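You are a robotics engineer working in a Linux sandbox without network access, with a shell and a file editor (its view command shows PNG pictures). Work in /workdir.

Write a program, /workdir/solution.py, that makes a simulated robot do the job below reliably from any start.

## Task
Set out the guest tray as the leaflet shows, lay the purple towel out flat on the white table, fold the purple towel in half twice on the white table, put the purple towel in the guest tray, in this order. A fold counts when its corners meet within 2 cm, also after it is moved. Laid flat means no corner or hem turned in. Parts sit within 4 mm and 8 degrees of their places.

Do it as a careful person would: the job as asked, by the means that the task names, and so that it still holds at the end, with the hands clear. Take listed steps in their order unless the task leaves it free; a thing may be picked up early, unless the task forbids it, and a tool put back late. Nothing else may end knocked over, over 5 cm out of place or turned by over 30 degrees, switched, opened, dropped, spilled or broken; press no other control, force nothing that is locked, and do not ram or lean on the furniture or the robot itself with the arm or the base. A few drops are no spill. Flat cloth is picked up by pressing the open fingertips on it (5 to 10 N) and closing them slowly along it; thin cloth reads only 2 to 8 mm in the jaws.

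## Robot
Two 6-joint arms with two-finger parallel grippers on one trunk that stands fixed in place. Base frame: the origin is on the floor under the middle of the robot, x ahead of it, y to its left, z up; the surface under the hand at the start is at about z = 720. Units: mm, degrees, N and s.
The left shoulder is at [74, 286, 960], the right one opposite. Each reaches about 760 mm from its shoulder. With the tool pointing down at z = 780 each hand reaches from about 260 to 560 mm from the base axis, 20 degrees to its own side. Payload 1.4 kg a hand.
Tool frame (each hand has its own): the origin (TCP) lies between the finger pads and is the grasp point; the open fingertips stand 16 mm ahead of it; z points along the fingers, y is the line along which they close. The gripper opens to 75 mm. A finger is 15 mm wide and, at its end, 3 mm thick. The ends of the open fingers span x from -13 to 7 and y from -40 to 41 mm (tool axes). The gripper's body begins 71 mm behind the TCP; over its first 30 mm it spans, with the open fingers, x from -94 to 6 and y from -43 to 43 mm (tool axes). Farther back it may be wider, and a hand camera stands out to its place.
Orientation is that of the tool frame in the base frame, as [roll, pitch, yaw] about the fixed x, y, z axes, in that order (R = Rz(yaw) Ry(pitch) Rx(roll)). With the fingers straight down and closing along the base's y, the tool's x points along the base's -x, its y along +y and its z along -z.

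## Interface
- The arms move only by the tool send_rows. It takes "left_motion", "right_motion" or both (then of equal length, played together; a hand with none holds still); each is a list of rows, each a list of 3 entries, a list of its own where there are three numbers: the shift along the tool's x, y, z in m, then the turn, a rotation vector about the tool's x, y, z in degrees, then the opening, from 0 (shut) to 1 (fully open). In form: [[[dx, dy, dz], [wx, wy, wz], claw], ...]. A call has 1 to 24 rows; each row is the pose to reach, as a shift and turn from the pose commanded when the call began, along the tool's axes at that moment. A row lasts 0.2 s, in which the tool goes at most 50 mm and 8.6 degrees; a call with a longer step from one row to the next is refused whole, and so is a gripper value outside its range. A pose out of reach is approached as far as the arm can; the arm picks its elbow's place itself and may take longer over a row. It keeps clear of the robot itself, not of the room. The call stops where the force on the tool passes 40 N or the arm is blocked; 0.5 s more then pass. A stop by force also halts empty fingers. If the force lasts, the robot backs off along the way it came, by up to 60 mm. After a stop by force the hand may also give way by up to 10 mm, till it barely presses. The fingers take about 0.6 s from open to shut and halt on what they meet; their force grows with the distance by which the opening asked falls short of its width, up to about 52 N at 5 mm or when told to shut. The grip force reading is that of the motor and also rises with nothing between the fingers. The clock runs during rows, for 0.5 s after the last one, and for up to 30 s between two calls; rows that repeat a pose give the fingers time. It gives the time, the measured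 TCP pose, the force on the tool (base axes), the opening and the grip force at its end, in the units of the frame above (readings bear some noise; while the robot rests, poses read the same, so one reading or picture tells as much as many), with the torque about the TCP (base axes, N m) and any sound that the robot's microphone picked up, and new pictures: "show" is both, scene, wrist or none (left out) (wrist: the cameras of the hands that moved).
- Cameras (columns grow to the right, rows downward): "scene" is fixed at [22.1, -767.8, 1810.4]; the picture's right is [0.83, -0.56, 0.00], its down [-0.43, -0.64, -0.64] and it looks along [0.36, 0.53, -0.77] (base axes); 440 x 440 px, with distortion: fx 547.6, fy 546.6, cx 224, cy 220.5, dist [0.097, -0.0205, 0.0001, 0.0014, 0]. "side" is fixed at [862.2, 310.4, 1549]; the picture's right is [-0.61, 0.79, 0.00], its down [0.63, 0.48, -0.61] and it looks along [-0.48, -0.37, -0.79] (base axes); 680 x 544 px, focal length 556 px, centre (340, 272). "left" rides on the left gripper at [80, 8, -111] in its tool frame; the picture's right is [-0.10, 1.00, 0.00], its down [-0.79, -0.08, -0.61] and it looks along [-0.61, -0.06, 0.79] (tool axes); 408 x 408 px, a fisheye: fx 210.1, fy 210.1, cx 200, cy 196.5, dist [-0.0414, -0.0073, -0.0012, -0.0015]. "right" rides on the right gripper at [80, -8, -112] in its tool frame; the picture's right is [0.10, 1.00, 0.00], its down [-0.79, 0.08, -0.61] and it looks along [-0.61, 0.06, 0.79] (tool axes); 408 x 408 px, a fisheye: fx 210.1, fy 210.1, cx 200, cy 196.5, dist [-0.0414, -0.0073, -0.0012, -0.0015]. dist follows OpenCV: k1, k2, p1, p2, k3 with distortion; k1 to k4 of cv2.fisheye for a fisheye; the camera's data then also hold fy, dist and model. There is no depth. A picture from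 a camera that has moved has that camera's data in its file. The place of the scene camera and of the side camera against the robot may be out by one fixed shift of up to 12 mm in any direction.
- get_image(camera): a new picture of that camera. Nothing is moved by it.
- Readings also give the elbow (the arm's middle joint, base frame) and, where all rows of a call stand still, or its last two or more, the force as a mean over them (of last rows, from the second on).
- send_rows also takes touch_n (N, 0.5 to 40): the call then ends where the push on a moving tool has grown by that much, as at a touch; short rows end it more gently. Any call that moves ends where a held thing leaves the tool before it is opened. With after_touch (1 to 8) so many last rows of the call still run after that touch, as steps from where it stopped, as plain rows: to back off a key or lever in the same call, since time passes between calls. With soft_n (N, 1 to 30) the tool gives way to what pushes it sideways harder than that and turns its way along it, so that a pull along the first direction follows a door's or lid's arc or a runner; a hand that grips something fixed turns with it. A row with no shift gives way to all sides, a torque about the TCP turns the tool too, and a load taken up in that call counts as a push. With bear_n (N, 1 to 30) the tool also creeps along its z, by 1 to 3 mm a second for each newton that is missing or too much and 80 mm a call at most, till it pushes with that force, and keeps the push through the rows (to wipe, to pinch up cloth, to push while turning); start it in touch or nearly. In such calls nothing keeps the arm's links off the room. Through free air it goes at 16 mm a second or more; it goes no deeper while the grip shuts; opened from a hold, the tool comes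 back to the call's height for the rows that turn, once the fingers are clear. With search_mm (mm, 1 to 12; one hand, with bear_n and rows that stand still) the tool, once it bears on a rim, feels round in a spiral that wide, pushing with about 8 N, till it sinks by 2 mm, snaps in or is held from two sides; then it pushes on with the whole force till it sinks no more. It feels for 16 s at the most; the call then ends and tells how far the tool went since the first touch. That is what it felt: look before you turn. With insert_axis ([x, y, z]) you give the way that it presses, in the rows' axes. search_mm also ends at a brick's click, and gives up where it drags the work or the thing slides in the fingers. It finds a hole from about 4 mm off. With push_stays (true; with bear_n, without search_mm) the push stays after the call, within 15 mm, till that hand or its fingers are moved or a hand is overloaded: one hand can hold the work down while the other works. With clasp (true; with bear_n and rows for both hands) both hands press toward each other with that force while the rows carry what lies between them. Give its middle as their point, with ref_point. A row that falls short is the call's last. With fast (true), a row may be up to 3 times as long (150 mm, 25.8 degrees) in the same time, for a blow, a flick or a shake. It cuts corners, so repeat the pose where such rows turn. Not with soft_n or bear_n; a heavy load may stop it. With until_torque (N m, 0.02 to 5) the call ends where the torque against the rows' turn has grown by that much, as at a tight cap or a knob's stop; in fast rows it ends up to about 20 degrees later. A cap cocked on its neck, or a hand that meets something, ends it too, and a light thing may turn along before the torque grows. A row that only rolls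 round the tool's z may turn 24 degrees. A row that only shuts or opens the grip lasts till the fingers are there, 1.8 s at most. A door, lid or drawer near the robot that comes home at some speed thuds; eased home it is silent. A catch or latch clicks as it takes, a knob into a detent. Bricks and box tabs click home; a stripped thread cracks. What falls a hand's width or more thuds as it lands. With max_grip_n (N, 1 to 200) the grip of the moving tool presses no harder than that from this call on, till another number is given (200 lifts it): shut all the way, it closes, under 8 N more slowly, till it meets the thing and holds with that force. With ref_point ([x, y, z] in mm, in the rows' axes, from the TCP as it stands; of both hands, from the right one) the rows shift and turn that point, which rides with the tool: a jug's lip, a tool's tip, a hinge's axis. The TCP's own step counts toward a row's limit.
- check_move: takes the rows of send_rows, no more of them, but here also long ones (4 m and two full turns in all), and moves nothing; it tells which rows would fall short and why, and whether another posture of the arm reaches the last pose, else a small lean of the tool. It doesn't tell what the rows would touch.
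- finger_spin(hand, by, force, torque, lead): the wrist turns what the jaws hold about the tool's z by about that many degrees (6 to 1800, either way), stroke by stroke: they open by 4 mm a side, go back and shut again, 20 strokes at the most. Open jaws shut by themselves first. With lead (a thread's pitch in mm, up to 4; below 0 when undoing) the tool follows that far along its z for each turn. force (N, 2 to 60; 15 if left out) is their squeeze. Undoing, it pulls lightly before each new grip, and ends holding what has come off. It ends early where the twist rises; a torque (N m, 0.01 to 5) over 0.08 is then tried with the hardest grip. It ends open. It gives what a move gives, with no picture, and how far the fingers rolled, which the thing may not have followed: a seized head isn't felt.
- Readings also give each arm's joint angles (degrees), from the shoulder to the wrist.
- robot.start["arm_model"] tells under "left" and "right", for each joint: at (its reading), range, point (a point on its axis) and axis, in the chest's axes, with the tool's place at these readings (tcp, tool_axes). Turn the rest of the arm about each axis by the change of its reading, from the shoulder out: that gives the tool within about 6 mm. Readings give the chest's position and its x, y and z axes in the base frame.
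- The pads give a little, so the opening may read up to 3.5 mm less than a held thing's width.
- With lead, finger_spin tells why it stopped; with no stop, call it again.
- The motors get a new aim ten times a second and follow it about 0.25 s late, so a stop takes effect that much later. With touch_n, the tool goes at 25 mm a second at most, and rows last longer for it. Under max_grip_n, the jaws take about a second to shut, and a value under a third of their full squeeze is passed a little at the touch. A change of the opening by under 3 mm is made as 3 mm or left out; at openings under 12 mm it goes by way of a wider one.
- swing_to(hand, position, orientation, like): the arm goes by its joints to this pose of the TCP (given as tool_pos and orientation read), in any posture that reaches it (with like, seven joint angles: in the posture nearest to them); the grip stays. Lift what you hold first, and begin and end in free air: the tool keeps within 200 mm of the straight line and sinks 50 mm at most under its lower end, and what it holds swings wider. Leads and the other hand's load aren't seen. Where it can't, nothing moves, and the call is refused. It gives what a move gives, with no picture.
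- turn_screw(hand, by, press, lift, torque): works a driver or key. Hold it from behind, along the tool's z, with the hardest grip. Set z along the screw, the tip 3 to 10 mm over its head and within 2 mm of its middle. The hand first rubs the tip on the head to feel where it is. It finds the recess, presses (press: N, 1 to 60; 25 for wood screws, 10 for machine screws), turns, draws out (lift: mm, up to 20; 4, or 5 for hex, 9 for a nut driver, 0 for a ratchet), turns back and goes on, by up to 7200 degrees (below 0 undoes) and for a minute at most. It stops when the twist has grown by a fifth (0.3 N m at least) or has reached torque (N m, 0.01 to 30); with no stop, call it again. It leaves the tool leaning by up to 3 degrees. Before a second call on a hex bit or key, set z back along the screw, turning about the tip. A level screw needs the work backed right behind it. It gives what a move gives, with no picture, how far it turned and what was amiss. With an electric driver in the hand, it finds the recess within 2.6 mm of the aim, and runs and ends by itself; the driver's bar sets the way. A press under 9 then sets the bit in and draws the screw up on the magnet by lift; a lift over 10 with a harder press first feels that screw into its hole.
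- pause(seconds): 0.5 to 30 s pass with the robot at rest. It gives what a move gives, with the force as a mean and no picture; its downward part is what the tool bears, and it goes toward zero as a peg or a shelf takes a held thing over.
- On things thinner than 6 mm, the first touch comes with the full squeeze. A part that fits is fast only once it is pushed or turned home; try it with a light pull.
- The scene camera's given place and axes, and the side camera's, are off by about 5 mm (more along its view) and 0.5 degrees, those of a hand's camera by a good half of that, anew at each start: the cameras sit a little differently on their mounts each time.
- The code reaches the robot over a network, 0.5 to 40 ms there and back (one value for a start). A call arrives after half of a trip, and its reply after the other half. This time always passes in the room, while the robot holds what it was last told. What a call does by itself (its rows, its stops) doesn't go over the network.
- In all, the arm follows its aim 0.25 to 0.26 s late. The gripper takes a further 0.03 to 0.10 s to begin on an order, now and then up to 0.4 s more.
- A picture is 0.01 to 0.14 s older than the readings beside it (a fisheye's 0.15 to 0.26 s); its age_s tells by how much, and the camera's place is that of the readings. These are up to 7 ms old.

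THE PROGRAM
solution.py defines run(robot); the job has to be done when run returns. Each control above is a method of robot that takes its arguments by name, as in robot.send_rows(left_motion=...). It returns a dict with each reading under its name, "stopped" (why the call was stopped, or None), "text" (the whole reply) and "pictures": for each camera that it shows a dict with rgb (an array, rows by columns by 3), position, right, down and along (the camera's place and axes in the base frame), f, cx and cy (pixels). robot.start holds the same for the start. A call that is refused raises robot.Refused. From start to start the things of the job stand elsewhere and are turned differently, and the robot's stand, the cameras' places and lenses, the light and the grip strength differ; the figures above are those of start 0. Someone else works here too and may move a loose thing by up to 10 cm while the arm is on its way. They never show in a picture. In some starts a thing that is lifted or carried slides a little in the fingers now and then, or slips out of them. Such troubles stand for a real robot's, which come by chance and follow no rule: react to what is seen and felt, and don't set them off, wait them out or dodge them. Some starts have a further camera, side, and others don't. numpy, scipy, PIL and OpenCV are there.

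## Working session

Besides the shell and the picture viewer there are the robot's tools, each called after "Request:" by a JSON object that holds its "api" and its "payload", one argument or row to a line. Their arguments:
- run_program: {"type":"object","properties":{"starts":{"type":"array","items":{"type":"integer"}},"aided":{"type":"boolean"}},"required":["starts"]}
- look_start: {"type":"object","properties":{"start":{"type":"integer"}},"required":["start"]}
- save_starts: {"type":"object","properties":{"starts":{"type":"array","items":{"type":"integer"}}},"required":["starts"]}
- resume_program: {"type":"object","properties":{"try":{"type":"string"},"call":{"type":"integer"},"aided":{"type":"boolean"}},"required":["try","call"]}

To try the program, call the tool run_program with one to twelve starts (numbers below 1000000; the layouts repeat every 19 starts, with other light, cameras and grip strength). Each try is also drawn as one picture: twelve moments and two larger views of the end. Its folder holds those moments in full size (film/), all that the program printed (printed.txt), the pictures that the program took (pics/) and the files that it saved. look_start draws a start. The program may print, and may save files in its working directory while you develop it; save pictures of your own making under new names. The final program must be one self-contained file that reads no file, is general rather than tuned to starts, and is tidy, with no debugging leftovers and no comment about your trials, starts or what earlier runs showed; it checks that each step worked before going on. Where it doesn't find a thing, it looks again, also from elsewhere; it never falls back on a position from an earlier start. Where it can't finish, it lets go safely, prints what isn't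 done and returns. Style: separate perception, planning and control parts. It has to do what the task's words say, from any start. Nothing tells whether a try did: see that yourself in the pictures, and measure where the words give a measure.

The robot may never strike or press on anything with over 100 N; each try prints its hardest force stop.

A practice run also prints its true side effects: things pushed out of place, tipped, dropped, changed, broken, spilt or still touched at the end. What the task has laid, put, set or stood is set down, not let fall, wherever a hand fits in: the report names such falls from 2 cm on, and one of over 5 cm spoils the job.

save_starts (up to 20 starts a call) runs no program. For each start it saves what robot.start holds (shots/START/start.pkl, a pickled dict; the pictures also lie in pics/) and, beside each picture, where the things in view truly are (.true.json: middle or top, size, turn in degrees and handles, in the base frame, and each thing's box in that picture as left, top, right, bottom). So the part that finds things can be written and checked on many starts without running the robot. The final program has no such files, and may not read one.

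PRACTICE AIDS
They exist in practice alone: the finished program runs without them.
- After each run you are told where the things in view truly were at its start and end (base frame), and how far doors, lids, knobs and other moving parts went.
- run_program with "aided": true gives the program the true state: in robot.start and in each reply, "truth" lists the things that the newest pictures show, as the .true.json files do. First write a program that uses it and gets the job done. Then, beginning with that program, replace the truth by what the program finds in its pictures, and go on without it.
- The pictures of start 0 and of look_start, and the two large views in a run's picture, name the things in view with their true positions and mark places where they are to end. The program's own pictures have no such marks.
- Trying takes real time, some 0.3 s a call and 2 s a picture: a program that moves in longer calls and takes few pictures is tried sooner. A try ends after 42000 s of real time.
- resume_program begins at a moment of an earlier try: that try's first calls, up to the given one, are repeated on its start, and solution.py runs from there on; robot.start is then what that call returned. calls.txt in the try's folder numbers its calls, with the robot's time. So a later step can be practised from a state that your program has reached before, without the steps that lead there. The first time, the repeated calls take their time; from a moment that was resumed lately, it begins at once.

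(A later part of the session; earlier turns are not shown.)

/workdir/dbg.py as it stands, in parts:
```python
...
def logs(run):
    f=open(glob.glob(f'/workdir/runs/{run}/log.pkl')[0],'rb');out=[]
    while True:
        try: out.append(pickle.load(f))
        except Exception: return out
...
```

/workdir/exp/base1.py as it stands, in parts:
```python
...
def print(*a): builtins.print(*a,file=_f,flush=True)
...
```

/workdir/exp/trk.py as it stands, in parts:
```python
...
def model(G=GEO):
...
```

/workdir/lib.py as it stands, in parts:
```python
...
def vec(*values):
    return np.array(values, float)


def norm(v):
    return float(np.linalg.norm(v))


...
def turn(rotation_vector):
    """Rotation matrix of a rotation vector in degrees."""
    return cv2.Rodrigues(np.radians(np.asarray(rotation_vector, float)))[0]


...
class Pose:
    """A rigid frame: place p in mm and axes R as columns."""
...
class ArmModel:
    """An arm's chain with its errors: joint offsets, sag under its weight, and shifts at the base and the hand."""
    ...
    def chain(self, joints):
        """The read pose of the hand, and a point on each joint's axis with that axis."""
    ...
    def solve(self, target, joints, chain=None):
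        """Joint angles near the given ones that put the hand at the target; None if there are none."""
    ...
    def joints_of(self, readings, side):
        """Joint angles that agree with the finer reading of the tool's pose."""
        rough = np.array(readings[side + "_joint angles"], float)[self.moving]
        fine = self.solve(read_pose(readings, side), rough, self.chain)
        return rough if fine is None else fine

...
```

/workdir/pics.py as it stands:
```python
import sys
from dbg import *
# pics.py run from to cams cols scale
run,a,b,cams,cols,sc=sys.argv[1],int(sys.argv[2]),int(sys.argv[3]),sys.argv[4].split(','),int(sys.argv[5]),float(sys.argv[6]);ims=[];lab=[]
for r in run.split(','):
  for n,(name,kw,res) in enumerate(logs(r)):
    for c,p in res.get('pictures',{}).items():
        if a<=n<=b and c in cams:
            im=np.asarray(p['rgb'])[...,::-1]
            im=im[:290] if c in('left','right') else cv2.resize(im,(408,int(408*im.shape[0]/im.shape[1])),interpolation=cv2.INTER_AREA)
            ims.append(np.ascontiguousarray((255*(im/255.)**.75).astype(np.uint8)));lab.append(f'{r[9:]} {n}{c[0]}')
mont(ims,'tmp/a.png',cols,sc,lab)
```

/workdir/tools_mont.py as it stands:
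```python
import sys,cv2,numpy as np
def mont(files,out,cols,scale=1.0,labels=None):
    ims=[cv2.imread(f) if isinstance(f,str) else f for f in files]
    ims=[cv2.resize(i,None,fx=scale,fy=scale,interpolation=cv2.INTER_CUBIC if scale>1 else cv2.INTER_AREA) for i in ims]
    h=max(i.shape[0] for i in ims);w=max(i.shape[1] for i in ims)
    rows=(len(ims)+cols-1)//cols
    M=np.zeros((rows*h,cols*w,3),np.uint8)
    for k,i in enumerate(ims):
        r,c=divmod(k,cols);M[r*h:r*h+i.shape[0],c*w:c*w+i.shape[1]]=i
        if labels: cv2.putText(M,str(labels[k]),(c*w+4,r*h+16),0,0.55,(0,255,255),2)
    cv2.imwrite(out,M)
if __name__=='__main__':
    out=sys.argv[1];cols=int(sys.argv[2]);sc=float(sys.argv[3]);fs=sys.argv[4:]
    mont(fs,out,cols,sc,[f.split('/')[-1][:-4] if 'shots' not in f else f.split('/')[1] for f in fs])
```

View /workdir/tmp/b.png

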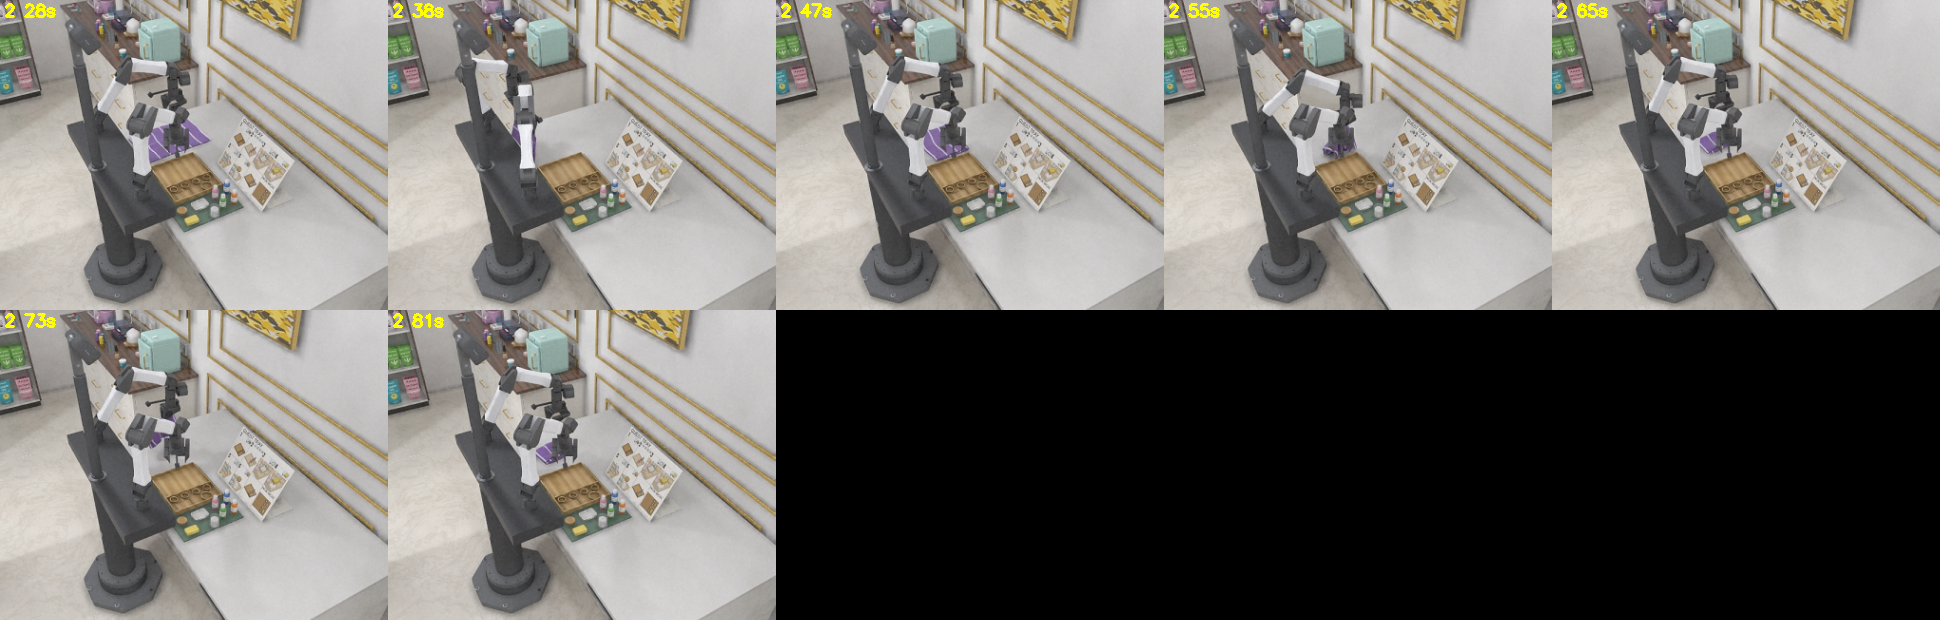

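View /workdir/tmp/a.png

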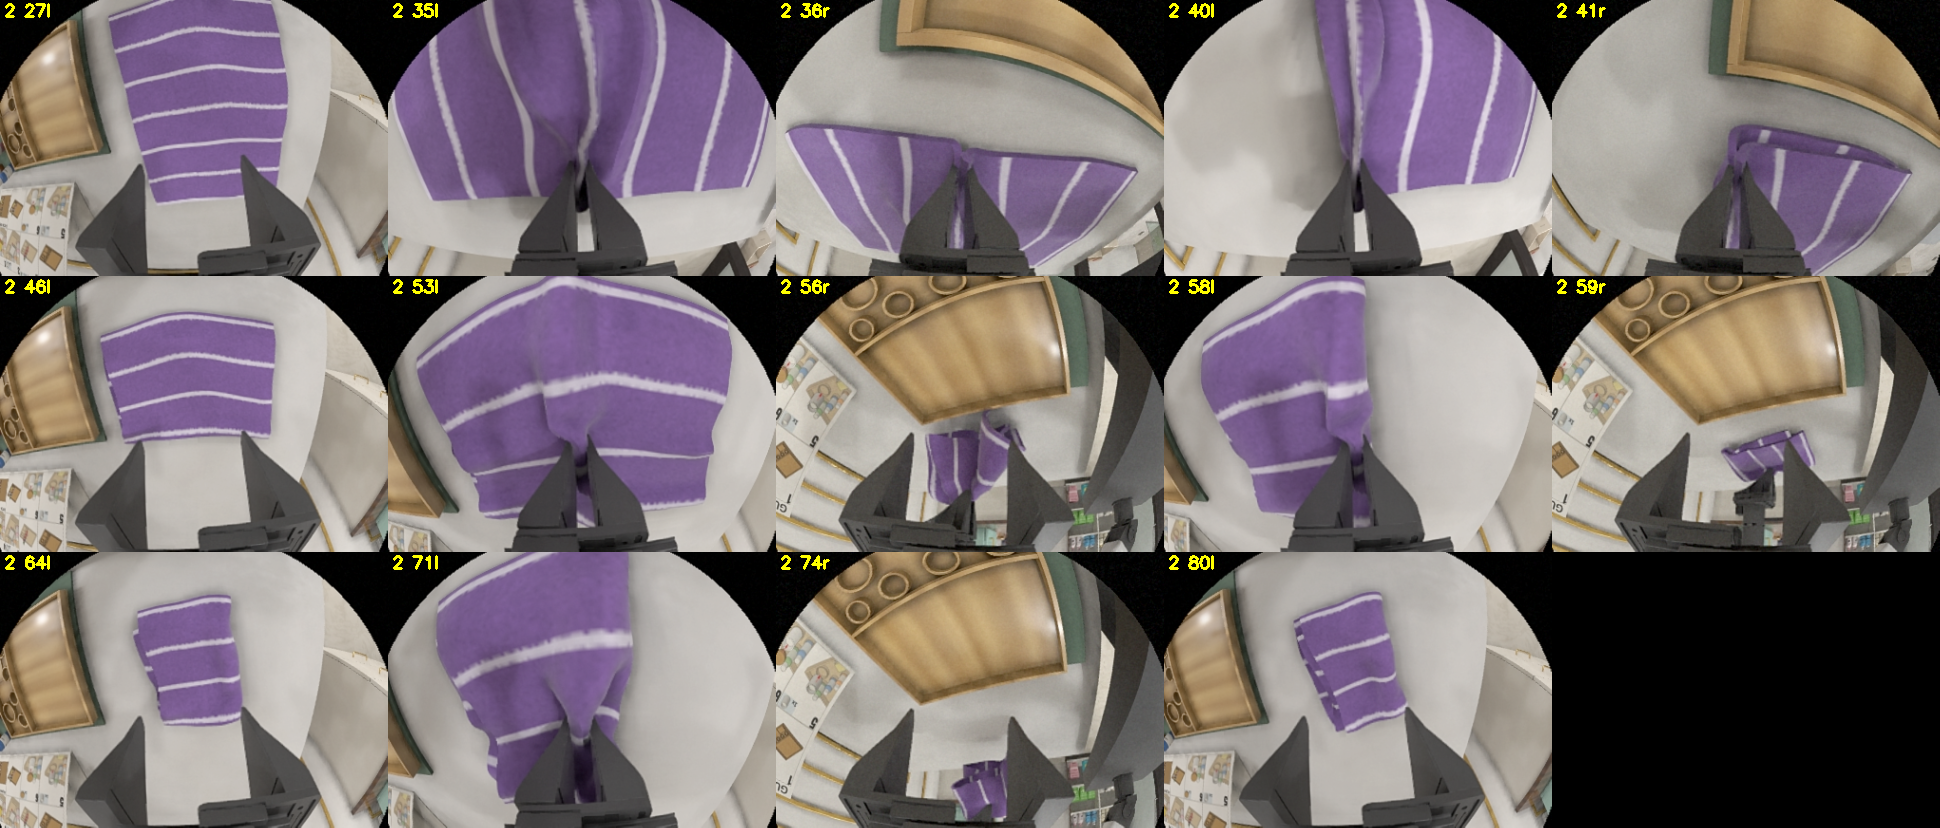

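```bash
cd /workdir
cat src/g_kinematics.py src/a_geometry.py src/h_plan.py; cat dbg.py; cat dry.py
```

```text
# =============================================================================
# The arm's model: kinematics, and how far the true hand is from the read one
# =============================================================================


def read_pose(readings, side):
    axes = Rotation.from_euler("xyz", readings[side + "_orientation"], degrees=True).as_matrix()
    return Pose(readings[side + "_tool_pos"], axes)


class ArmModel:
    """An arm's chain with its errors: joint offsets, sag under its weight, and shifts at the base and the hand."""

    SPREAD = np.r_[[5.0], [3.0] * 5, [0.7] * 3, [15.0] * 3, [4.0] * 3, [1.0] * 3]
    USUAL = np.r_[np.zeros(6), 1.0, -1.3, 1.3, np.zeros(9)]
    UNEXPLAINED = np.diag(vec(0.6, 0.6, 0.6, 0.12, 0.12, 0.12) ** 2)

    def __init__(self, start, side):
        model = start["arm_model"][side]
        self.moving = [i for i, axis in enumerate(model["axis"]) if norm(axis) > 0.5]
        self.zero = np.array(model["at"])[self.moving]
        self.limits = np.array(model["range"])[self.moving]
        self.points = np.array(model["point"])[self.moving]
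        self.axes = np.array([unit(model["axis"][i]) for i in self.moving])
        self.chest = Pose(start["chest position"], np.array(start["chest axes"]).T)
        self.tool = Pose(model["tcp"], Rotation.from_matrix(np.array(model["tool_axes"]).T).as_matrix())
        self.errors = self.USUAL.copy()
        self.sightings = []

    @property
    def base(self):
        return self.chest.outward(self.points[0])

    def chain(self, joints):
        """The read pose of the hand, and a point on each joint's axis with that axis."""
        frame, points, axes = self.chest, [], []
        for point, axis, angle in zip(self.points, self.axes, joints - self.zero):
            points.append(frame.outward(point))
            axes.append(frame.R @ axis)
            rotation = turn(axis * angle)
            frame = frame @ Pose(point - rotation @ point, rotation)
        return frame @ self.tool, np.array(points), np.array(axes)

    def true_chain(self, joints, errors=None):
        errors = self.errors if errors is None else errors
        hand, points, axes = self.chain(joints)
        levers = np.array([points[4], points[4], hand.p]) - points[1:4]
        weight = (axes[1:4, 1] * levers[:, 0] - axes[1:4, 0] * levers[:, 1]) / 300.0
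        hand, points, axes = self.chain(joints + errors[:6] + np.r_[0, weight * errors[6:9], 0, 0])
        return hand.shifted(errors[9:12]) @ Pose(errors[12:15], turn(errors[15:])), points + errors[9:12], axes

    def solve(self, target, joints, chain=None):
        """Joint angles near the given ones that put the hand at the target; None if there are none."""
        for _ in range(25):
            hand, points, axes = (chain or self.true_chain)(joints)
            miss = hand.step_to(target)
            if norm(miss) < 0.03:
                return joints
            slopes = np.vstack([np.radians(np.cross(axes, hand.p - points)).T, axes.T])
            step = np.linalg.solve(slopes.T @ slopes + 1e-3 * np.eye(6), slopes.T @ miss)
            joints = joints + step * min(1.0, 25.0 / np.abs(step).max())
        return None

    def room(self, target):
        """Degrees that the tightest joint has left with the hand at the target; negative if out of reach."""
        outward = heading(target.p - self.base)
        sense = self.axes[0, 2]
        rest = self.zero[0] + sense * wrap(outward - heading(self.tool.p - self.points[0]))
        roll = self.zero[5] + np.sign(self.axes[5, 2]) * wrap(
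            heading(target.R[:, 1]) - heading(self.tool.R[:, 1]) - sense * (rest - self.zero[0]))
        joints = self.solve(target, vec(rest, 35.0, 90.0, 45.0, 90.0, roll))
        if joints is None:
            return -1.0
        return float(min((joints - self.limits[:, 0]).min(), (self.limits[:, 1] - joints).min(), joints[2] - 25.0))

    def joints_of(self, readings, side):
        """Joint angles that agree with the finer reading of the tool's pose."""
        rough = np.array(readings[side + "_joint angles"], float)[self.moving]
        fine = self.solve(read_pose(readings, side), rough, self.chain)
        return rough if fine is None else fine

    def learn(self, joints, mount, camera, information):
        """Takes in one measured camera pose and fits the errors to all that were measured."""
        covariance = 0.5 * np.linalg.inv(information + 1e-5 * np.eye(6)) + self.UNEXPLAINED
        weight = np.linalg.cholesky(np.linalg.inv(covariance)).T

        def miss(errors):
            return (self.true_chain(joints, errors)[0] @ mount).step_to(camera)

        steps = 0.05 * np.eye(len(self.errors))
        for _ in range(3):
            here = miss(self.errors)
            slopes = np.stack([(here - miss(self.errors + step)) / 0.05 for step in steps], axis=1)
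            newest = (weight @ slopes, weight @ (here + slopes @ self.errors))
            rows = np.vstack([s[0] for s in self.sightings + [newest]] + [np.diag(1 / self.SPREAD)])
            sides = np.concatenate([s[1] for s in self.sightings + [newest]] + [self.USUAL / self.SPREAD])
            self.errors = np.linalg.lstsq(rows, sides, rcond=None)[0]
        self.sightings.append(newest)
import math

import cv2
import numpy as np
from scipy import ndimage, optimize
from scipy.spatial.transform import Rotation

# =============================================================================
# Geometry
# =============================================================================

UP = np.array([0.0, 0.0, 1.0])
FINGERS_DOWN = np.diag([-1.0, 1.0, -1.0])


def vec(*values):
    return np.array(values, float)


def norm(v):
    return float(np.linalg.norm(v))


def unit(v):
    return np.asarray(v, float) / max(norm(v), 1e-9)


def at_height(xy, z):
    return vec(xy[0], xy[1], z)


def heading(v):
    return math.degrees(math.atan2(v[1], v[0]))


def direction(degrees):
    return vec(math.cos(math.radians(degrees)), math.sin(math.radians(degrees)))


def wrap(degrees, period=360.0):
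    return (degrees + period / 2) % period - period / 2


def turn(rotation_vector):
    """Rotation matrix of a rotation vector in degrees."""
    return cv2.Rodrigues(np.radians(np.asarray(rotation_vector, float)))[0]


def turn_vector(matrix):
    return Rotation.from_matrix(matrix).as_rotvec(degrees=True)


def hand_axes(yaw=0.0, lean=0.0, towards=None):
    """Fingers down, turned by yaw, their tips then swung by lean to the heading `towards`."""
    way = direction(yaw if towards is None else towards)
    return turn(vec(way[1], -way[0], 0.0) * lean) @ turn([0, 0, yaw]) @ FINGERS_DOWN


class Pose:
    """A rigid frame: place p in mm and axes R as columns."""

    def __init__(self, p=(0.0, 0.0, 0.0), R=None):
        self.p = np.array(p, float)
        self.R = np.eye(3) if R is None else np.array(R, float)

    def __matmul__(self, other):
        return Pose(self.p + self.R @ other.p, self.R @ other.R)

    def inverse(self):
        return Pose(-self.R.T @ self.p, self.R.T)

    def outward(self, points):
        return np.asarray(points, float) @ self.R.T + self.p

    def inward(self, points):
        return (np.asarray(points, float) - self.p) @ self.R

    def shifted(self, shift):
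        return Pose(self.p + shift, self.R)

    def nudged(self, step):
        """Shifted by step[:3] and turned about its own origin by step[3:], in outer axes."""
        return Pose(self.p + step[:3], turn(step[3:]) @ self.R)

    def step_to(self, other):
        return np.r_[other.p - self.p, turn_vector(other.R @ self.R.T)]

    def blend(self, other, share):
        return self.nudged(self.step_to(other) * share)

    @property
    def yaw(self):
        return heading(self.R[:, 0])


# =============================================================================
# Planning
# =============================================================================


def in_reach(model, point, yaw, lean=0.0, towards=None, room=6.0):
    """The most upright hand at this point that the arm reaches, leaning by at least `lean`."""
    point = np.array(point, float)
    towards = heading(point - model.base) if towards is None else towards
    for amount in np.arange(lean, 56.0, 3.0):
        pose = Pose(point, hand_axes(yaw, amount, towards))
        if model.room(pose) > room:
            break
    return pose
from lib import *
import pickle,glob
from tools_mont import mont
np.set_printoptions(precision=1,suppress=True,linewidth=220)
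def logs(run):
    f=open(glob.glob(f'/workdir/runs/{run}/log.pkl')[0],'rb');out=[]
    while True:
        try: out.append(pickle.load(f))
        except Exception: return out
class Done(Exception): pass
class Replay:
    Refused=Done
    def __init__(s,run): s.log=logs(run);s.start=s.log[0][2];s.n=0
    def __getattr__(s,name):
        def call(**kw):
            s.n+=1
            if s.n>=len(s.log) or s.log[s.n][0]!=name: raise Done(f'{s.n} {name}')
            return s.log[s.n][2]
        return call
def draw(view,points=None,sc=2,col=(0,255,255),im=None,px=None):
    if im is None: im=cv2.resize(np.clip(view.rgb[...,::-1],0,255).astype(np.uint8),None,fx=sc,fy=sc,interpolation=cv2.INTER_CUBIC)
    if points is not None: px=view.project(np.array(points))
    if px is not None:
        for u in px.reshape(-1,2): cv2.circle(im,(int((u[0]+.5)*sc),int((u[1]+.5)*sc)),1,col,-1)
    return im
"""kinematic dry run: python dry.py start [start...]"""
import sys,os,json,glob,pickle,runpy
from lib import *
class Refused(Exception): pass
class Fake:
    Refused=Refused;fake=True
    def __init__(s,k):
        s.start=pickle.load(open(f'/workdir/shots/{k%19}/start.pkl','rb'));T={}
        for f in glob.glob(f'/workdir/shots/{k%19}/pics/*.true.json'):
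            for t in json.load(open(f))['things']: T[t['name']]=t
        s.start['truth']=list(T.values());s.start['stopped']=None;s.r={k:v for k,v in s.start.items() if k!='truth'};s.m={h:ArmModel(s.start,h) for h in('left','right')}
    def send_rows(s,**kw):
        r=dict(s.r);n=0
        for h in s.m:
            rows=kw.get(h+'_motion')
            if not rows: continue
            n=len(rows);assert n<=24
            p0=read_pose(r,h);last=Pose();q=s.m[h].joints_of(r,h)
            for d,w,g in rows:
                P=Pose(np.array(d)*1000,turn(w));st=last.step_to(P);assert norm(st[:3])<50 and norm(st[3:])<8.6,st;last=P
                q=s.m[h].solve(p0@P,q,s.m[h].chain);lim=s.m[h].limits
                if (q<lim[:,0]+2).any() or (q>lim[:,1]-2).any(): print('   LIMIT',h,q.round(),(p0@P).p.round())
            P=p0@P;r[h+'_tool_pos']=P.p;r[h+'_orientation']=Rotation.from_matrix(P.R).as_euler('xyz',degrees=True);r[h+'_joint angles']=np.insert(q,2,0);r[h+'_gripper_width']=max(g*75,4.)
        r['clock']+=n*.2+.5;s.r=r;return r
    def pause(s,seconds): return s.r
    def get_image(s,camera): return {'pictures':{camera:s.start['pictures'][camera]}}
for k in map(int,sys.argv[1:]):
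    d=f'/workdir/tmp/dry_start{k}';os.makedirs(d,exist_ok=True);os.chdir(d);print('=====',k)
    runpy.run_path('/workdir/solution.py')['run'](Fake(k))
```

```bash
cd /workdir; cat > t17.py <<'E'
from dbg import *
S=[]
for r in sorted(glob.glob('runs/010_*')+glob.glob('runs/009_*')):
    lg=logs(r[5:]);M={h:ArmModel(lg[0][2],h) for h in('left','right')};prev=lg[0][2]
    for name,kw,res in lg[1:]:
        if name=='send_rows' and 'bear_n' in kw and not res['stopped']:
            h='left' if 'left_motion' in kw else 'right';m=M[h];q0=m.joints_of(prev,h);q1=m.joints_of(res,h);P,pts,ax=m.chain(q0)
            F=np.array(res[h+'_force']);T=np.array(res[h+'_wrist_torque'])
            if F[2]>4 and 'insert_axis' in kw:
                J=np.vstack([np.cross(ax,P.p-pts).T/1000,ax.T]);S.append((r[9:],h,J,np.radians(q1-q0),F,T,P))
        if 'left_joint angles' in res: prev=res
print(len(S))
def res(k):
    out=[]
    for n,h,J,dq,F,T,P in S:
        C=np.array([k[0],k[1],k[2],k[3],k[4],k[4]]);tau=J.T@np.r_[F,T]
        e=dq-C*tau;d=np.linalg.solve(J,vec(0,0,-1,0,0,0));a=d@e/(d@d);out.append(np.r_[np.degrees(e-a*d)])
    return np.array(out)
s=optimize.least_squares(lambda k:res(k).ravel(),[.0125]*3+[.1]*2);print(1/s.x);R=res(s.x)
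for (n,h,J,dq,F,T,P),e in zip(S,R): print(n,h[0],P.p.round(),'dq',np.degrees(dq),'tau',(J.T@np.r_[F,T]),'T',T*10,'res',e)
E
python t17.py | cut -c1-220
```

```text
29
[ 503.1 -291.3   39.1   87.6   15.9]
start16 r [440. 187. 756.] dq [ 0.   5.7 -8.1 -2.2 -1.3  0. ] tau [ 0.4 -3.6 -1.5  0.2 -0.4  0.1] T [-0.5  0.1 -0.2] res [ 0.   3.7 -6.6 -0.3  0.  -0.4]
start16 l [438. 396. 742.] dq [-0.1  1.  -0.5 -1.  -1.4  0.1] tau [-0.2 -2.6 -0.7  0.6 -0.2 -0.1] T [0.3 0.6 0.2] res [-0.  -0.5  0.4 -0.3 -0.6  0.3]
start16 l [398. 139. 744.] dq [-0.1  0.9 -0.7  0.2  0.8  0.2] tau [-0.1 -3.1 -0.7  1.   0.  -0. ] T [ 1.1 -0.7  0.1] res [-0.1 -0.1  0.2 -0.   0.7  0.3]
start2 l [482. 275. 745.] dq [ 0.1  1.5 -1.1 -0.1  0.3 -0.2] tau [ 0.1 -3.2 -1.4  0.3  0.   0. ] T [0.4 0.3 0. ] res [ 0.   0.3  0.8  0.4  0.3 -0.3]
start2 r [440.  83. 749.] dq [ 0.1  1.2 -0.9 -2.1  0.3 -0.5] tau [-0.3 -3.9 -1.8  0.1  0.2  0. ] T [-0.7  0.3 -0.3] res [ 0.1 -0.6  0.6  0.  -0.2 -0.6]
start2 l [445. 310. 747.] dq [ 0.1  1.3 -0.5 -1.6 -1.4  0. ] tau [ 0.2 -2.7 -0.7  0.5 -0.4 -0.1] T [ 0.5  0.5 -0.1] res [ 0.  -0.5  0.3 -0.4  0.1  0.3]
start2 l [434. 223. 750.] dq [ 0.1  1.  -0.4 -0.5 -1.8  0.3] tau [ 0.3 -2.5 -0.9  0.4 -0.4  0.1] T [-1.2  0.   0.8] res [ 0.1 -0.1  0.8  0.  -0.6 -0.1]
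start21 l [485. 275. 744.] dq [ 0.1  1.4 -1.3 -0.7  0.2  0. ] tau [-0.1 -2.8 -0.7  0.8  0.1 -0. ] T [-0.1  0.7 -0.4] res [ 0.1 -0.1 -0.4 -0.1 -0.   0.1]
start21 r [434.  83. 745.] dq [ 0.1  0.4 -0.1 -2.3  0.5 -0. ] tau [-0.5 -3.9 -1.7  0.3  0.2  0.1] T [-0.4  0.1 -0.6] res [ 0.2 -1.6  1.2 -0.1 -0.3 -0.3]
start21 l [415. 160. 745.] dq [ 0.2  1.6 -1.7  0.3 -0.6  0.3] tau [-0.4 -3.8 -0.7  1.2  0.  -0.1] T [ 0.9 -0.2  0.1] res [ 0.2  0.3 -0.8  0.1 -0.7  0.5]
start40 l [482. 273. 745.] dq [-0.   1.4 -0.9 -0.8  0.4 -0. ] tau [-0.2 -2.3 -0.5  0.7  0.1 -0. ] T [-0.1  0.3 -0.4] res [-0.  -0.1 -0.3 -0.1  0.1  0.1]
start40 r [434.  84. 749.] dq [ 0.1  1.  -0.6 -2.1  0.7  0.1] tau [-0.4 -3.7 -1.3  0.8  0.2  0.1] T [-0.4  0.2 -0.1] res [ 0.2 -0.7 -0.1 -0.3  0.1 -0.3]
start40 l [446. 312. 745.] dq [ 0.   1.1 -0.8 -0.3 -1.1 -0.2] tau [-0.  -2.6 -0.6  0.5 -0.3 -0.1] T [ 0.1  0.3 -0.2] res [0.  0.  0.  0.  0.1 0.2]
start40 l [374. 160. 745.] dq [ 0.2  1.2 -1.1 -0.5 -1.2  0.1] tau [ 0.3 -3.2 -1.2  0.5 -0.3  0. ] T [1.3 0.  0.1] res [ 0.1 -0.1  0.6 -0.  -0.3 -0.1]
start59 l [483. 277. 745.] dq [ 0.1  1.5 -1.2 -0.5  0.3  0.1] tau [-0.4 -2.6 -0.7  0.6  0.1 -0.1] T [-0.5  0.3 -0.4] res [ 0.1  0.2 -0.3  0.1 -0.2  0.3]
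start59 r [436.  86. 750.] dq [ 0.2  0.8 -0.1 -2.3  0.1 -0.1] tau [ 0.3 -3.3 -1.3  0.5 -0.   0.1] T [-0.3 -0.2  0. ] res [ 0.1 -1.   0.5 -0.2  0.3 -0.4]
start59 l [442. 315. 747.] dq [-0.   1.2 -0.4 -1.  -1.4 -0.1] tau [-0.  -2.5 -0.8  0.3 -0.2 -0.1] T [ 1.   0.6 -0.1] res [-0.  -0.2  0.6 -0.1 -0.6  0.1]
start59 r [325. 178. 757.] dq [ 0.1  1.5 -0.6 -1.4  1.4  0.2] tau [-0.3 -3.6 -1.2  0.7  0.1 -0.1] T [-0.8 -0.2  0. ] res [ 0.1 -0.1  0.1  0.   1.   0.5]
start59 l [501. 161. 747.] dq [ 0.3  1.8 -1.5  2.7 -1.2  0.4] tau [ 0.4 -3.4 -0.8  1.1 -0.1  0.1] T [-0.6  1.5 -0.4] res [ 0.2  1.7 -0.2  1.3 -1.   0.1]
start59 l [372. 239. 748.] dq [ 0.1  0.9 -0.7  0.1 -2.3 -0.2] tau [ 0.4 -3.2 -1.6  0.3 -0.4  0.1] T [-0.6  0.4 -0.3] res [ 0.1 -0.   1.6  0.2 -0.8 -0.3]
start7 l [535. 280. 742.] dq [ 0.2  0.7 -0.7 -0.4  0.4 -0.1] tau [ 0.4 -4.1 -1.9  0.3  0.   0.1] T [0.  0.3 0.4] res [ 0.1 -0.6  2.   0.1  0.4 -0.3]
start7 l [379. 382. 743.] dq [-0.1  1.1 -0.8 -0.1  0.6 -0. ] tau [-0.2 -2.5 -0.6  0.7  0.2  0.1] T [-0.4 -0.3  0.3] res [-0.1  0.   0.   0.  -0.3 -0.2]
start7 r [432. 175. 744.] dq [-0.   3.  -3.8 -3.5 -0.3 -0.3] tau [ 0.  -3.5 -1.3  0.4 -0.2  0.1] T [ 0.2 -0.2 -0.1] res [-0.   0.1 -2.7 -0.7  0.5 -0.7]
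start7 l [431. 387. 744.] dq [ 0.   1.1  0.  -1.8 -0.9  0.1] tau [-0.3 -2.4 -0.5  0.7 -0.1 -0.1] T [ 0.3  0.1 -0.1] res [ 0.1 -0.8  0.6 -0.6 -0.5  0.5]
start7 l [363. 264. 746.] dq [ 0.2  1.2 -0.6 -0.5  0.2  0.6] tau [ 0.  -3.4 -0.9  1.  -0.1  0. ] T [-0.5 -0.1  0.3] res [ 0.2 -0.3  0.6 -0.2  0.5  0.5]
start7 l [401. 351. 751.] dq [ 0.2  0.3 -0.5  0.5 -1.3 -0.3] tau [ 0.7 -4.9 -2.1  0.6 -0.2 -0. ] T [ 0.1 -1.4 -1.1] res [ 0.1 -0.5  2.6 -0.  -0.7 -0.2]
start78 l [641. 186. 751.] dq [ 0.1  3.7 -5.2 -3.4 -0.   0.1] tau [ 0.5 -5.2 -2.8 -0.6 -0.2  0.1] T [0.2 0.3 0.3] res [ 0.1  0.9 -2.1 -0.2  0.7 -0.1]
start78 l [487. 274. 745.] dq [-0.1  1.3 -0.7 -0.3 -0.1  0. ] tau [ 0.3 -2.5 -0.7  0.6 -0.2  0.1] T [-0.3  0.1  0. ] res [-0.1  0.2  0.2  0.2  0.4 -0.2]
start97 l [484. 275. 746.] dq [ 0.   1.3 -0.6 -0.5  0.5  0.1] tau [-0.  -2.9 -0.9  0.6 -0.  -0. ] T [-0.3  0.4 -0.2] res [ 0.1 -0.1  0.6  0.1  0.5  0.2]
```

```bash
cd /workdir; sed -i 's/d=np.linalg.solve(J,vec(0,0,-1,0,0,0))/d=np.linalg.solve(J,np.r_[P.R[:,2],0,0,0])/; s/out.append(np.r_\[np.degrees(e-a\*d)\])/out.append(np.r_[np.degrees(e-a*d),a*1e-3])/' t17.py; sed -i "s/^for (n,h.*/for (n,h,J,dq,F,T,P),e in zip(S,R): print(n,h[0],'lean',int(np.degrees(np.arccos(-P.R[2,2]))),'F',F,'res',e[:6],'d',round(e[6]*1e6))/" t17.py; python t17.py | cut -c1-220
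```

```text
29
[1618.3 -130.3   71.6  -59.4   15.8]
start16 r lean 37 F [-2.6 -2.3  7.3] res [-0.4  0.4 -1.1 -3.9 -0.2 -0.8] d 10
start16 l lean 1 F [-1.8  0.1  8.2] res [-0.1 -0.3  0.  -0.3 -0.6  0.3] d 1
start16 l lean 1 F [-2.1  1.4 10.2] res [-0.1  0.3 -0.   0.3  0.7  0.4] d -6
start2 l lean 4 F [-0.3 -0.2  8.2] res [ 0.1  0.1  0.   0.1  0.3 -0.3] d 0
start2 r lean 14 F [ 0.  -0.8  7.8] res [ 0.1 -0.2  0.3 -2.  -0.2 -0.6] d -2
start2 l lean 5 F [-2.3 -0.5  8.9] res [ 0.  -0.5  0.  -0.5  0.1  0.3] d 4
start2 l lean 4 F [-1.1 -0.7  7.4] res [ 0.1 -0.1  0.3 -0.1 -0.5 -0.1] d 0
start21 l lean 5 F [-2.1  0.5  8.2] res [ 0.1  0.1 -0.7  0.1 -0.   0.1] d 1
start21 r lean 12 F [-0.3 -1.6  8.2] res [ 0.3 -0.3  0.5 -2.3 -0.3 -0.2] d -6
start21 l lean 4 F [-3.2  2.3 12.7] res [ 0.2  0.7 -1.2  0.7 -0.7  0.6] d -5
start40 l lean 4 F [-1.9  0.7  6.7] res [-0.   0.1 -0.5  0.1  0.1  0.1] d 2
start40 r lean 12 F [-1.9 -3.   8.7] res [ 0.2 -0.3  0.1 -1.4  0.1 -0.2] d -2
start40 l lean 4 F [-2.5  0.   8.6] res [ 0.   0.1 -0.3  0.1  0.1  0.2] d 0
start40 l lean 4 F [-1.1 -0.6 10.5] res [ 0.2 -0.1 -0.1 -0.1 -0.3 -0.1] d -1
start59 l lean 4 F [-1.7  1.1  7.4] res [ 0.1  0.2 -0.6  0.3 -0.2  0.3] d 1
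start59 r lean 14 F [-2.  -1.3  7.3] res [ 0.2 -0.1  0.5 -2.   0.3 -0.4] d -3
start59 l lean 4 F [-1.7  0.   8.1] res [-0.  -0.3  0.2 -0.3 -0.6  0.1] d 2
start59 r lean 15 F [-1.3 -3.3  8.3] res [ 0.1  0.1  0.2 -0.7  1.   0.5] d -1
start59 l lean 5 F [-3.5  0.2  9.7] res [ 0.3  1.9 -1.   2.2 -1.   0.1] d -12
start59 l lean 5 F [-0.2 -1.2 11. ] res [ 0.1 -0.1  0.5 -0.1 -0.8 -0.3] d -3
start7 l lean 0 F [ 0.6 -1.   8.8] res [ 0.1 -1.   1.  -0.3  0.4 -0.3] d -1
start7 l lean 0 F [-1.6  0.   9.1] res [-0.1  0.3 -0.3  0.2 -0.3 -0.2] d -2
start7 r lean 31 F [-2.7 -3.4  7.6] res [-0.1  0.2 -0.9 -3.6  0.4 -0.8] d 4
start7 l lean 0 F [-2.4  0.3  8.1] res [ 0.1 -0.6  0.4 -0.5 -0.5  0.5] d 4
start7 l lean 1 F [-1.8  0.1 13.1] res [0.2 0.1 0.2 0.1 0.5 0.5] d -2
start7 l lean 0 F [-0.3 -1.7 14.9] res [ 0.2 -0.6  1.4 -0.3 -0.7 -0.2] d -8
start78 l lean 27 F [-0.2 -0.9  9.1] res [ 0.   0.1 -1.1 -4.4  0.7 -0.2] d 5
start78 l lean 5 F [-1.9 -0.7  7.1] res [-0.1  0.3 -0.2  0.3  0.4 -0.2] d 0
start97 l lean 5 F [-1.7  0.2  8.2] res [0.  0.1 0.1 0.1 0.5 0.2] d 0
```

```bash
cd /workdir; cat > t17.py <<'E'
from dbg import *
S=[]
for r in sorted(glob.glob('runs/010_*')+glob.glob('runs/009_*')):
    lg=logs(r[5:]);M={h:ArmModel(lg[0][2],h) for h in('left','right')};prev=lg[0][2]
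    for name,kw,res in lg[1:]:
        if name=='send_rows' and 'bear_n' not in kw and not res['stopped']:
          for h in M:
            rows=kw.get(h+'_motion')
            if not rows or prev[h+'_force'][2]<5 or len(rows)>3 or np.linalg.norm(rows[-1][0])<.005: continue
            m=M[h];q0=m.joints_of(prev,h);q1=m.joints_of(res,h);P,pts,ax=m.chain(q0)
            qc=m.solve(P@Pose(np.array(rows[-1][0])*1000,turn(rows[-1][1])),q0,m.chain)
            F=np.array(res[h+'_force'])-prev[h+'_force'];T=np.array(res[h+'_wrist_torque'])-prev[h+'_wrist_torque']
            J=np.vstack([np.cross(ax,P.p-pts).T/1000,ax.T]);S.append((r[9:],h,J,np.radians(q1-qc),F,T,P,m.chain(q1)[0].p-P.p,np.linalg.norm(rows[-1][0])*1000))
        if 'left_joint angles' in res: prev=res
tau=np.array([J.T@np.r_[F,T] for n,h,J,dq,F,T,*_ in S]);dq=np.array([s[3] for s in S]);C=(tau*dq).sum(0)/(tau*tau).sum(0);print(1/C)
for s,t,d in zip(S,tau,dq): print(s[0],s[1][0],int(np.degrees(np.arccos(-s[6].R[2,2]))),'F',s[4],'dq',np.degrees(d),'tau',t,'moved',s[7],round(s[8]))
E
python t17.py | cut -c1-200 | head -50
```

```text
[1158.3   52.5  220.8   24.2  899.5  115.7]
start112 l 2 F [ 3.3 -0.9 -5.5] dq [ 0.1  1.5  0.7 -2.2 -0.   0.1] tau [ 0.2  1.5 -0.2 -1.1 -0.1 -0.1] moved [-0.3 -0.1  1.3] 16
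start2 l 4 F [ 3.3  0.  -4.7] dq [-0.1  1.9 -0.1 -1.8  0.   0. ] tau [-0.1  1.2 -0.3 -0.9  0.   0. ] moved [0.2 0.8 2.1] 16
start21 l 4 F [ 3.3 -1.2 -3.8] dq [ 0.1  1.9 -0.  -1.9 -0.   0.1] tau [ 0.4  0.8 -0.6 -0.9 -0.2  0. ] moved [ 0.1 -0.1  2. ] 16
start21 l 7 F [ 4.7 -0.2 -8. ] dq [ 0.1  2.3 -0.2 -2.   0.   0.2] tau [ 0.2  2.  -0.3 -0.9  0.2  0.1] moved [-0.2  0.2  2.3] 16
start21 r 14 F [ 2.2  2.1 -2.7] dq [-0.1  3.3 -3.5  0.1 -0.  -0.1] tau [-0.1  0.7 -0.  -0.7  0.1  0.1] moved [-0.5 -1.4  1.1] 16
start26 l 1 F [-0.3  0.8 -3.4] dq [-0.1  1.6  0.4 -1.8  0.  -0.1] tau [-0.4  1.6  0.8 -0.1  0.1  0. ] moved [-0.   0.6  1. ] 16
start40 l 5 F [ 5.5 -1.3 -4.9] dq [ 0.1  1.9 -0.1 -1.9 -0.   0.1] tau [ 0.4  0.8 -1.1 -1.5 -0.1  0. ] moved [ 0.1 -0.   2.2] 16
start40 l 5 F [ 1.7 -1.3 -5.4] dq [ 0.1  2.4 -0.1 -2.2 -0.1  0.1] tau [ 0.6  1.5  0.3 -0.3 -0.1 -0. ] moved [-0.2  0.1  2.1] 16
start40 r 12 F [ 1.5  2.4 -5.4] dq [ 0.1  1.2  0.9 -2.5  0.   0.1] tau [ 0.3  2.2  0.7 -0.6 -0.2 -0. ] moved [ 0.4 -1.5  1.6] 16
start59 l 4 F [ 1.6 -0.8 -6. ] dq [-0.   1.8  0.1 -2.1 -0.  -0. ] tau [ 0.3  2.   0.5 -0.6 -0.1  0.1] moved [0.5 0.5 1.9] 16
start59 l 5 F [ 4.4 -0.2 -6.9] dq [ 0.2  2.1 -0.  -2.1  0.   0.2] tau [ 0.1  1.5 -0.5 -1.   0.2  0.2] moved [-0.6 -0.4  2.7] 16
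start59 r 14 F [ 2.4  2.3 -3.6] dq [ 0.   0.8  1.6 -2.8  0.   0. ] tau [-0.1  1.2  0.1 -0.8  0.   0. ] moved [-1.7 -1.4  1.3] 16
start7 l 0 F [-3.2 -0.6 -2.1] dq [ 0.1  1.1  1.3 -2.4  0.  -0. ] tau [ 0.4  1.6  1.3  0.6 -0.1  0. ] moved [-0.4 -0.5  0.8] 16
start16 l 3 F [ 1.9  1.1 -5.3] dq [ 0.1  2.3  0.3 -2.5  0.   0.2] tau [-0.2  1.5  0.  -0.6  0.3  0.1] moved [-0.3  0.   1.4] 18
start16 r 41 F [-0.1  1.5 -2.3] dq [ 0.   3.6 -3.9  0.9  0.1 -0.2] tau [ 0.6  1.1  0.5 -0.1 -0.1  0. ] moved [-0.4 -1.4  1.8] 18
start16 l 1 F [ 3.9 -0.9 -7.4] dq [ 0.   2.4  0.7 -3.1 -0.1  0. ] tau [-0.3  1.8 -0.4 -1.2  0.2  0. ] moved [-0.2  0.2  1.8] 21
start2 l 4 F [ 0.6 -0.1 -4.6] dq [ 0.1  2.   0.3 -2.3  0.1  0.1] tau [ 0.   1.7  0.6 -0.3 -0.1  0. ] moved [-0.9  0.4  1.7] 18
start2 l 6 F [ 3.3  0.5 -8.9] dq [-0.   2.6 -0.1 -2.2 -0.1  0. ] tau [-0.1  2.5  0.3 -0.6  0.4  0.1] moved [-1.3  0.6  2.3] 18
start2 r 15 F [ 1.3  2.1 -3.3] dq [-0.   1.1  1.5 -2.6 -0.  -0. ] tau [ 0.3  1.1  0.2 -0.6 -0.1 -0.1] moved [-0.2 -0.3  1.4] 18
start2 l 5 F [ 2.2  0.3 -5. ] dq [-0.   2.1  0.1 -2.1 -0.  -0. ] tau [-0.3  1.3 -0.  -0.7  0.2 -0.1] moved [-0.6  0.7  3.6] 18
start21 l 5 F [ 2.8 -1.  -4.6] dq [-0.   2.2 -0.1 -2.1  0.   0.1] tau [ 0.4  1.2 -0.2 -0.9 -0.1  0. ] moved [0.  0.6 1.9] 18
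start21 l 4 F [ 5.3 -3.  -9.2] dq [ 0.   2.7  0.5 -3.3  0.   0.1] tau [ 0.3  2.1 -0.8 -1.7 -0.1  0.1] moved [-1.1  0.8  6. ] 26
start40 l 5 F [ 4.5 -1.2 -3.7] dq [ 0.1  2.2 -0.1 -2.1 -0.   0. ] tau [ 0.4  0.5 -1.  -1.2 -0.1 -0. ] moved [ 0.4 -0.5  2.1] 18
start40 l 5 F [ 3.5  0.1 -6.9] dq [ 0.1  2.5 -0.1 -2.2  0.   0.1] tau [-0.   1.7 -0.2 -0.8  0.3  0.2] moved [-0.8  0.2  2.9] 18
start40 r 13 F [ 3.   0.6 -2.7] dq [-0.1  1.2  1.4 -2.5 -0.1 -0.1] tau [-1.   0.9  0.1 -0.5  0.3 -0.1] moved [ 0.1 -0.5  1.3] 18
start40 l 4 F [ 2.6  0.3 -9. ] dq [ 0.1  2.7  0.  -2.8  0.   0.1] tau [-0.5  2.4  0.4 -0.8  0.3  0. ] moved [ 0.3 -0.1  4.8] 21
start59 l 5 F [ 3.  -1.1 -4.2] dq [-0.   2.2 -0.3 -2.  -0.  -0. ] tau [ 0.4  1.  -0.4 -0.9 -0.1  0. ] moved [0.4 0.6 2.1] 18
start59 l 5 F [ 2.9 -0.8 -7.3] dq [-0.   2.5  0.  -2.2 -0.3 -0. ] tau [ 0.3  2.   0.2 -0.6  0.1  0.1] moved [-1.6 -0.2  2.9] 18
start59 r 15 F [ 1.2  0.9 -4. ] dq [-0.   1.3  1.1 -2.4 -0.  -0. ] tau [-0.1  1.7  0.6 -0.3  0.1 -0.1] moved [ 0.2 -0.1  1.6] 18
start59 l 3 F [ 3.9 -2.2 -4.1] dq [ 0.   1.9  0.8 -3.1 -0.  -0. ] tau [ 0.4  0.8 -0.8 -1.2 -0.2 -0.1] moved [-0.7  0.2  2.5] 21
start59 r 17 F [-0.1  1.1 -3.8] dq [-0.1  1.7  1.2 -2.9 -0.  -0.1] tau [ 0.4  1.8  0.8 -0.2 -0.2  0. ] moved [ 1.2 -0.7  1. ] 21
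start59 l 6 F [  1.9  -0.8 -10.1] dq [ 0.1  2.9  0.1 -2.5  0.8  0. ] tau [ 0.1  2.6  0.6 -0.7  0.2  0. ] moved [-1.9  2.4  4.6] 21
start7 l 0 F [ 0.5  0.4 -5.9] dq [-0.1  1.5  0.9 -2.3  0.  -0.1] tau [-0.2  2.5  1.  -0.4 -0.1 -0.1] moved [0.1 0.5 1.3] 18
start7 l 1 F [ 3.   0.2 -8.7] dq [ 0.1  2.4  0.3 -2.6 -0.  -0. ] tau [ 0.2  2.1 -0.  -1.  -0.3 -0.1] moved [-0.2 -0.7  2.4] 18
start7 l 0 F [ 2.7  1.1 -6.2] dq [ 0.1  2.3  0.2 -2.3  0.1 -0. ] tau [-0.2  1.6 -0.2 -0.8  0.2  0.1] moved [-0.2 -0.5  1.9] 18
start7 r 35 F [ 1.8  3.9 -4.8] dq [-0.   1.8  0.1 -1.8 -0.   0. ] tau [ 0.7  2.   0.5 -0.5 -0.  -0.1] moved [-0.6  0.1  1.5] 18
start7 l 1 F [  3.3   0.9 -12.7] dq [-0.   3.3  0.9 -4.1 -0.   0.1] tau [-0.4  3.   0.2 -1.3  0.2 -0.1] moved [-0.9 -0.2  4.4] 26
start7 l 0 F [  2.4  -0.4 -12.4] dq [-0.1  2.7  1.1 -3.6  0.1 -0.1] tau [ 0.2  3.6  1.  -1.  -0.1  0.1] moved [-2.   0.1  5.3] 26
start78 l 31 F [-1.1  0.6 -5.1] dq [-0.   1.8 -0.1 -1.7 -0.  -0. ] tau [-0.3  3.2  2.   0.7  0.1 -0. ] moved [-0.6  1.   2. ] 18
start78 l 5 F [ 4.2 -0.3 -3.1] dq [ 0.   2.3 -0.3 -2.   0.   0. ] tau [ 0.   0.3 -1.  -1.1  0.1 -0. ] moved [0.3 0.5 1.7] 18
start97 l 5 F [ 4.2  0.1 -3.7] dq [-0.   2.2 -0.1 -2.1 -0.  -0. ] tau [-0.2  0.5 -0.9 -1.1  0.1 -0. ] moved [0.  0.8 2. ] 18
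```

```bash
cd /workdir; python pics.py 010_start7,010_start16,010_start78 17 48 left 6 0.8
```

```text
(no output)
```

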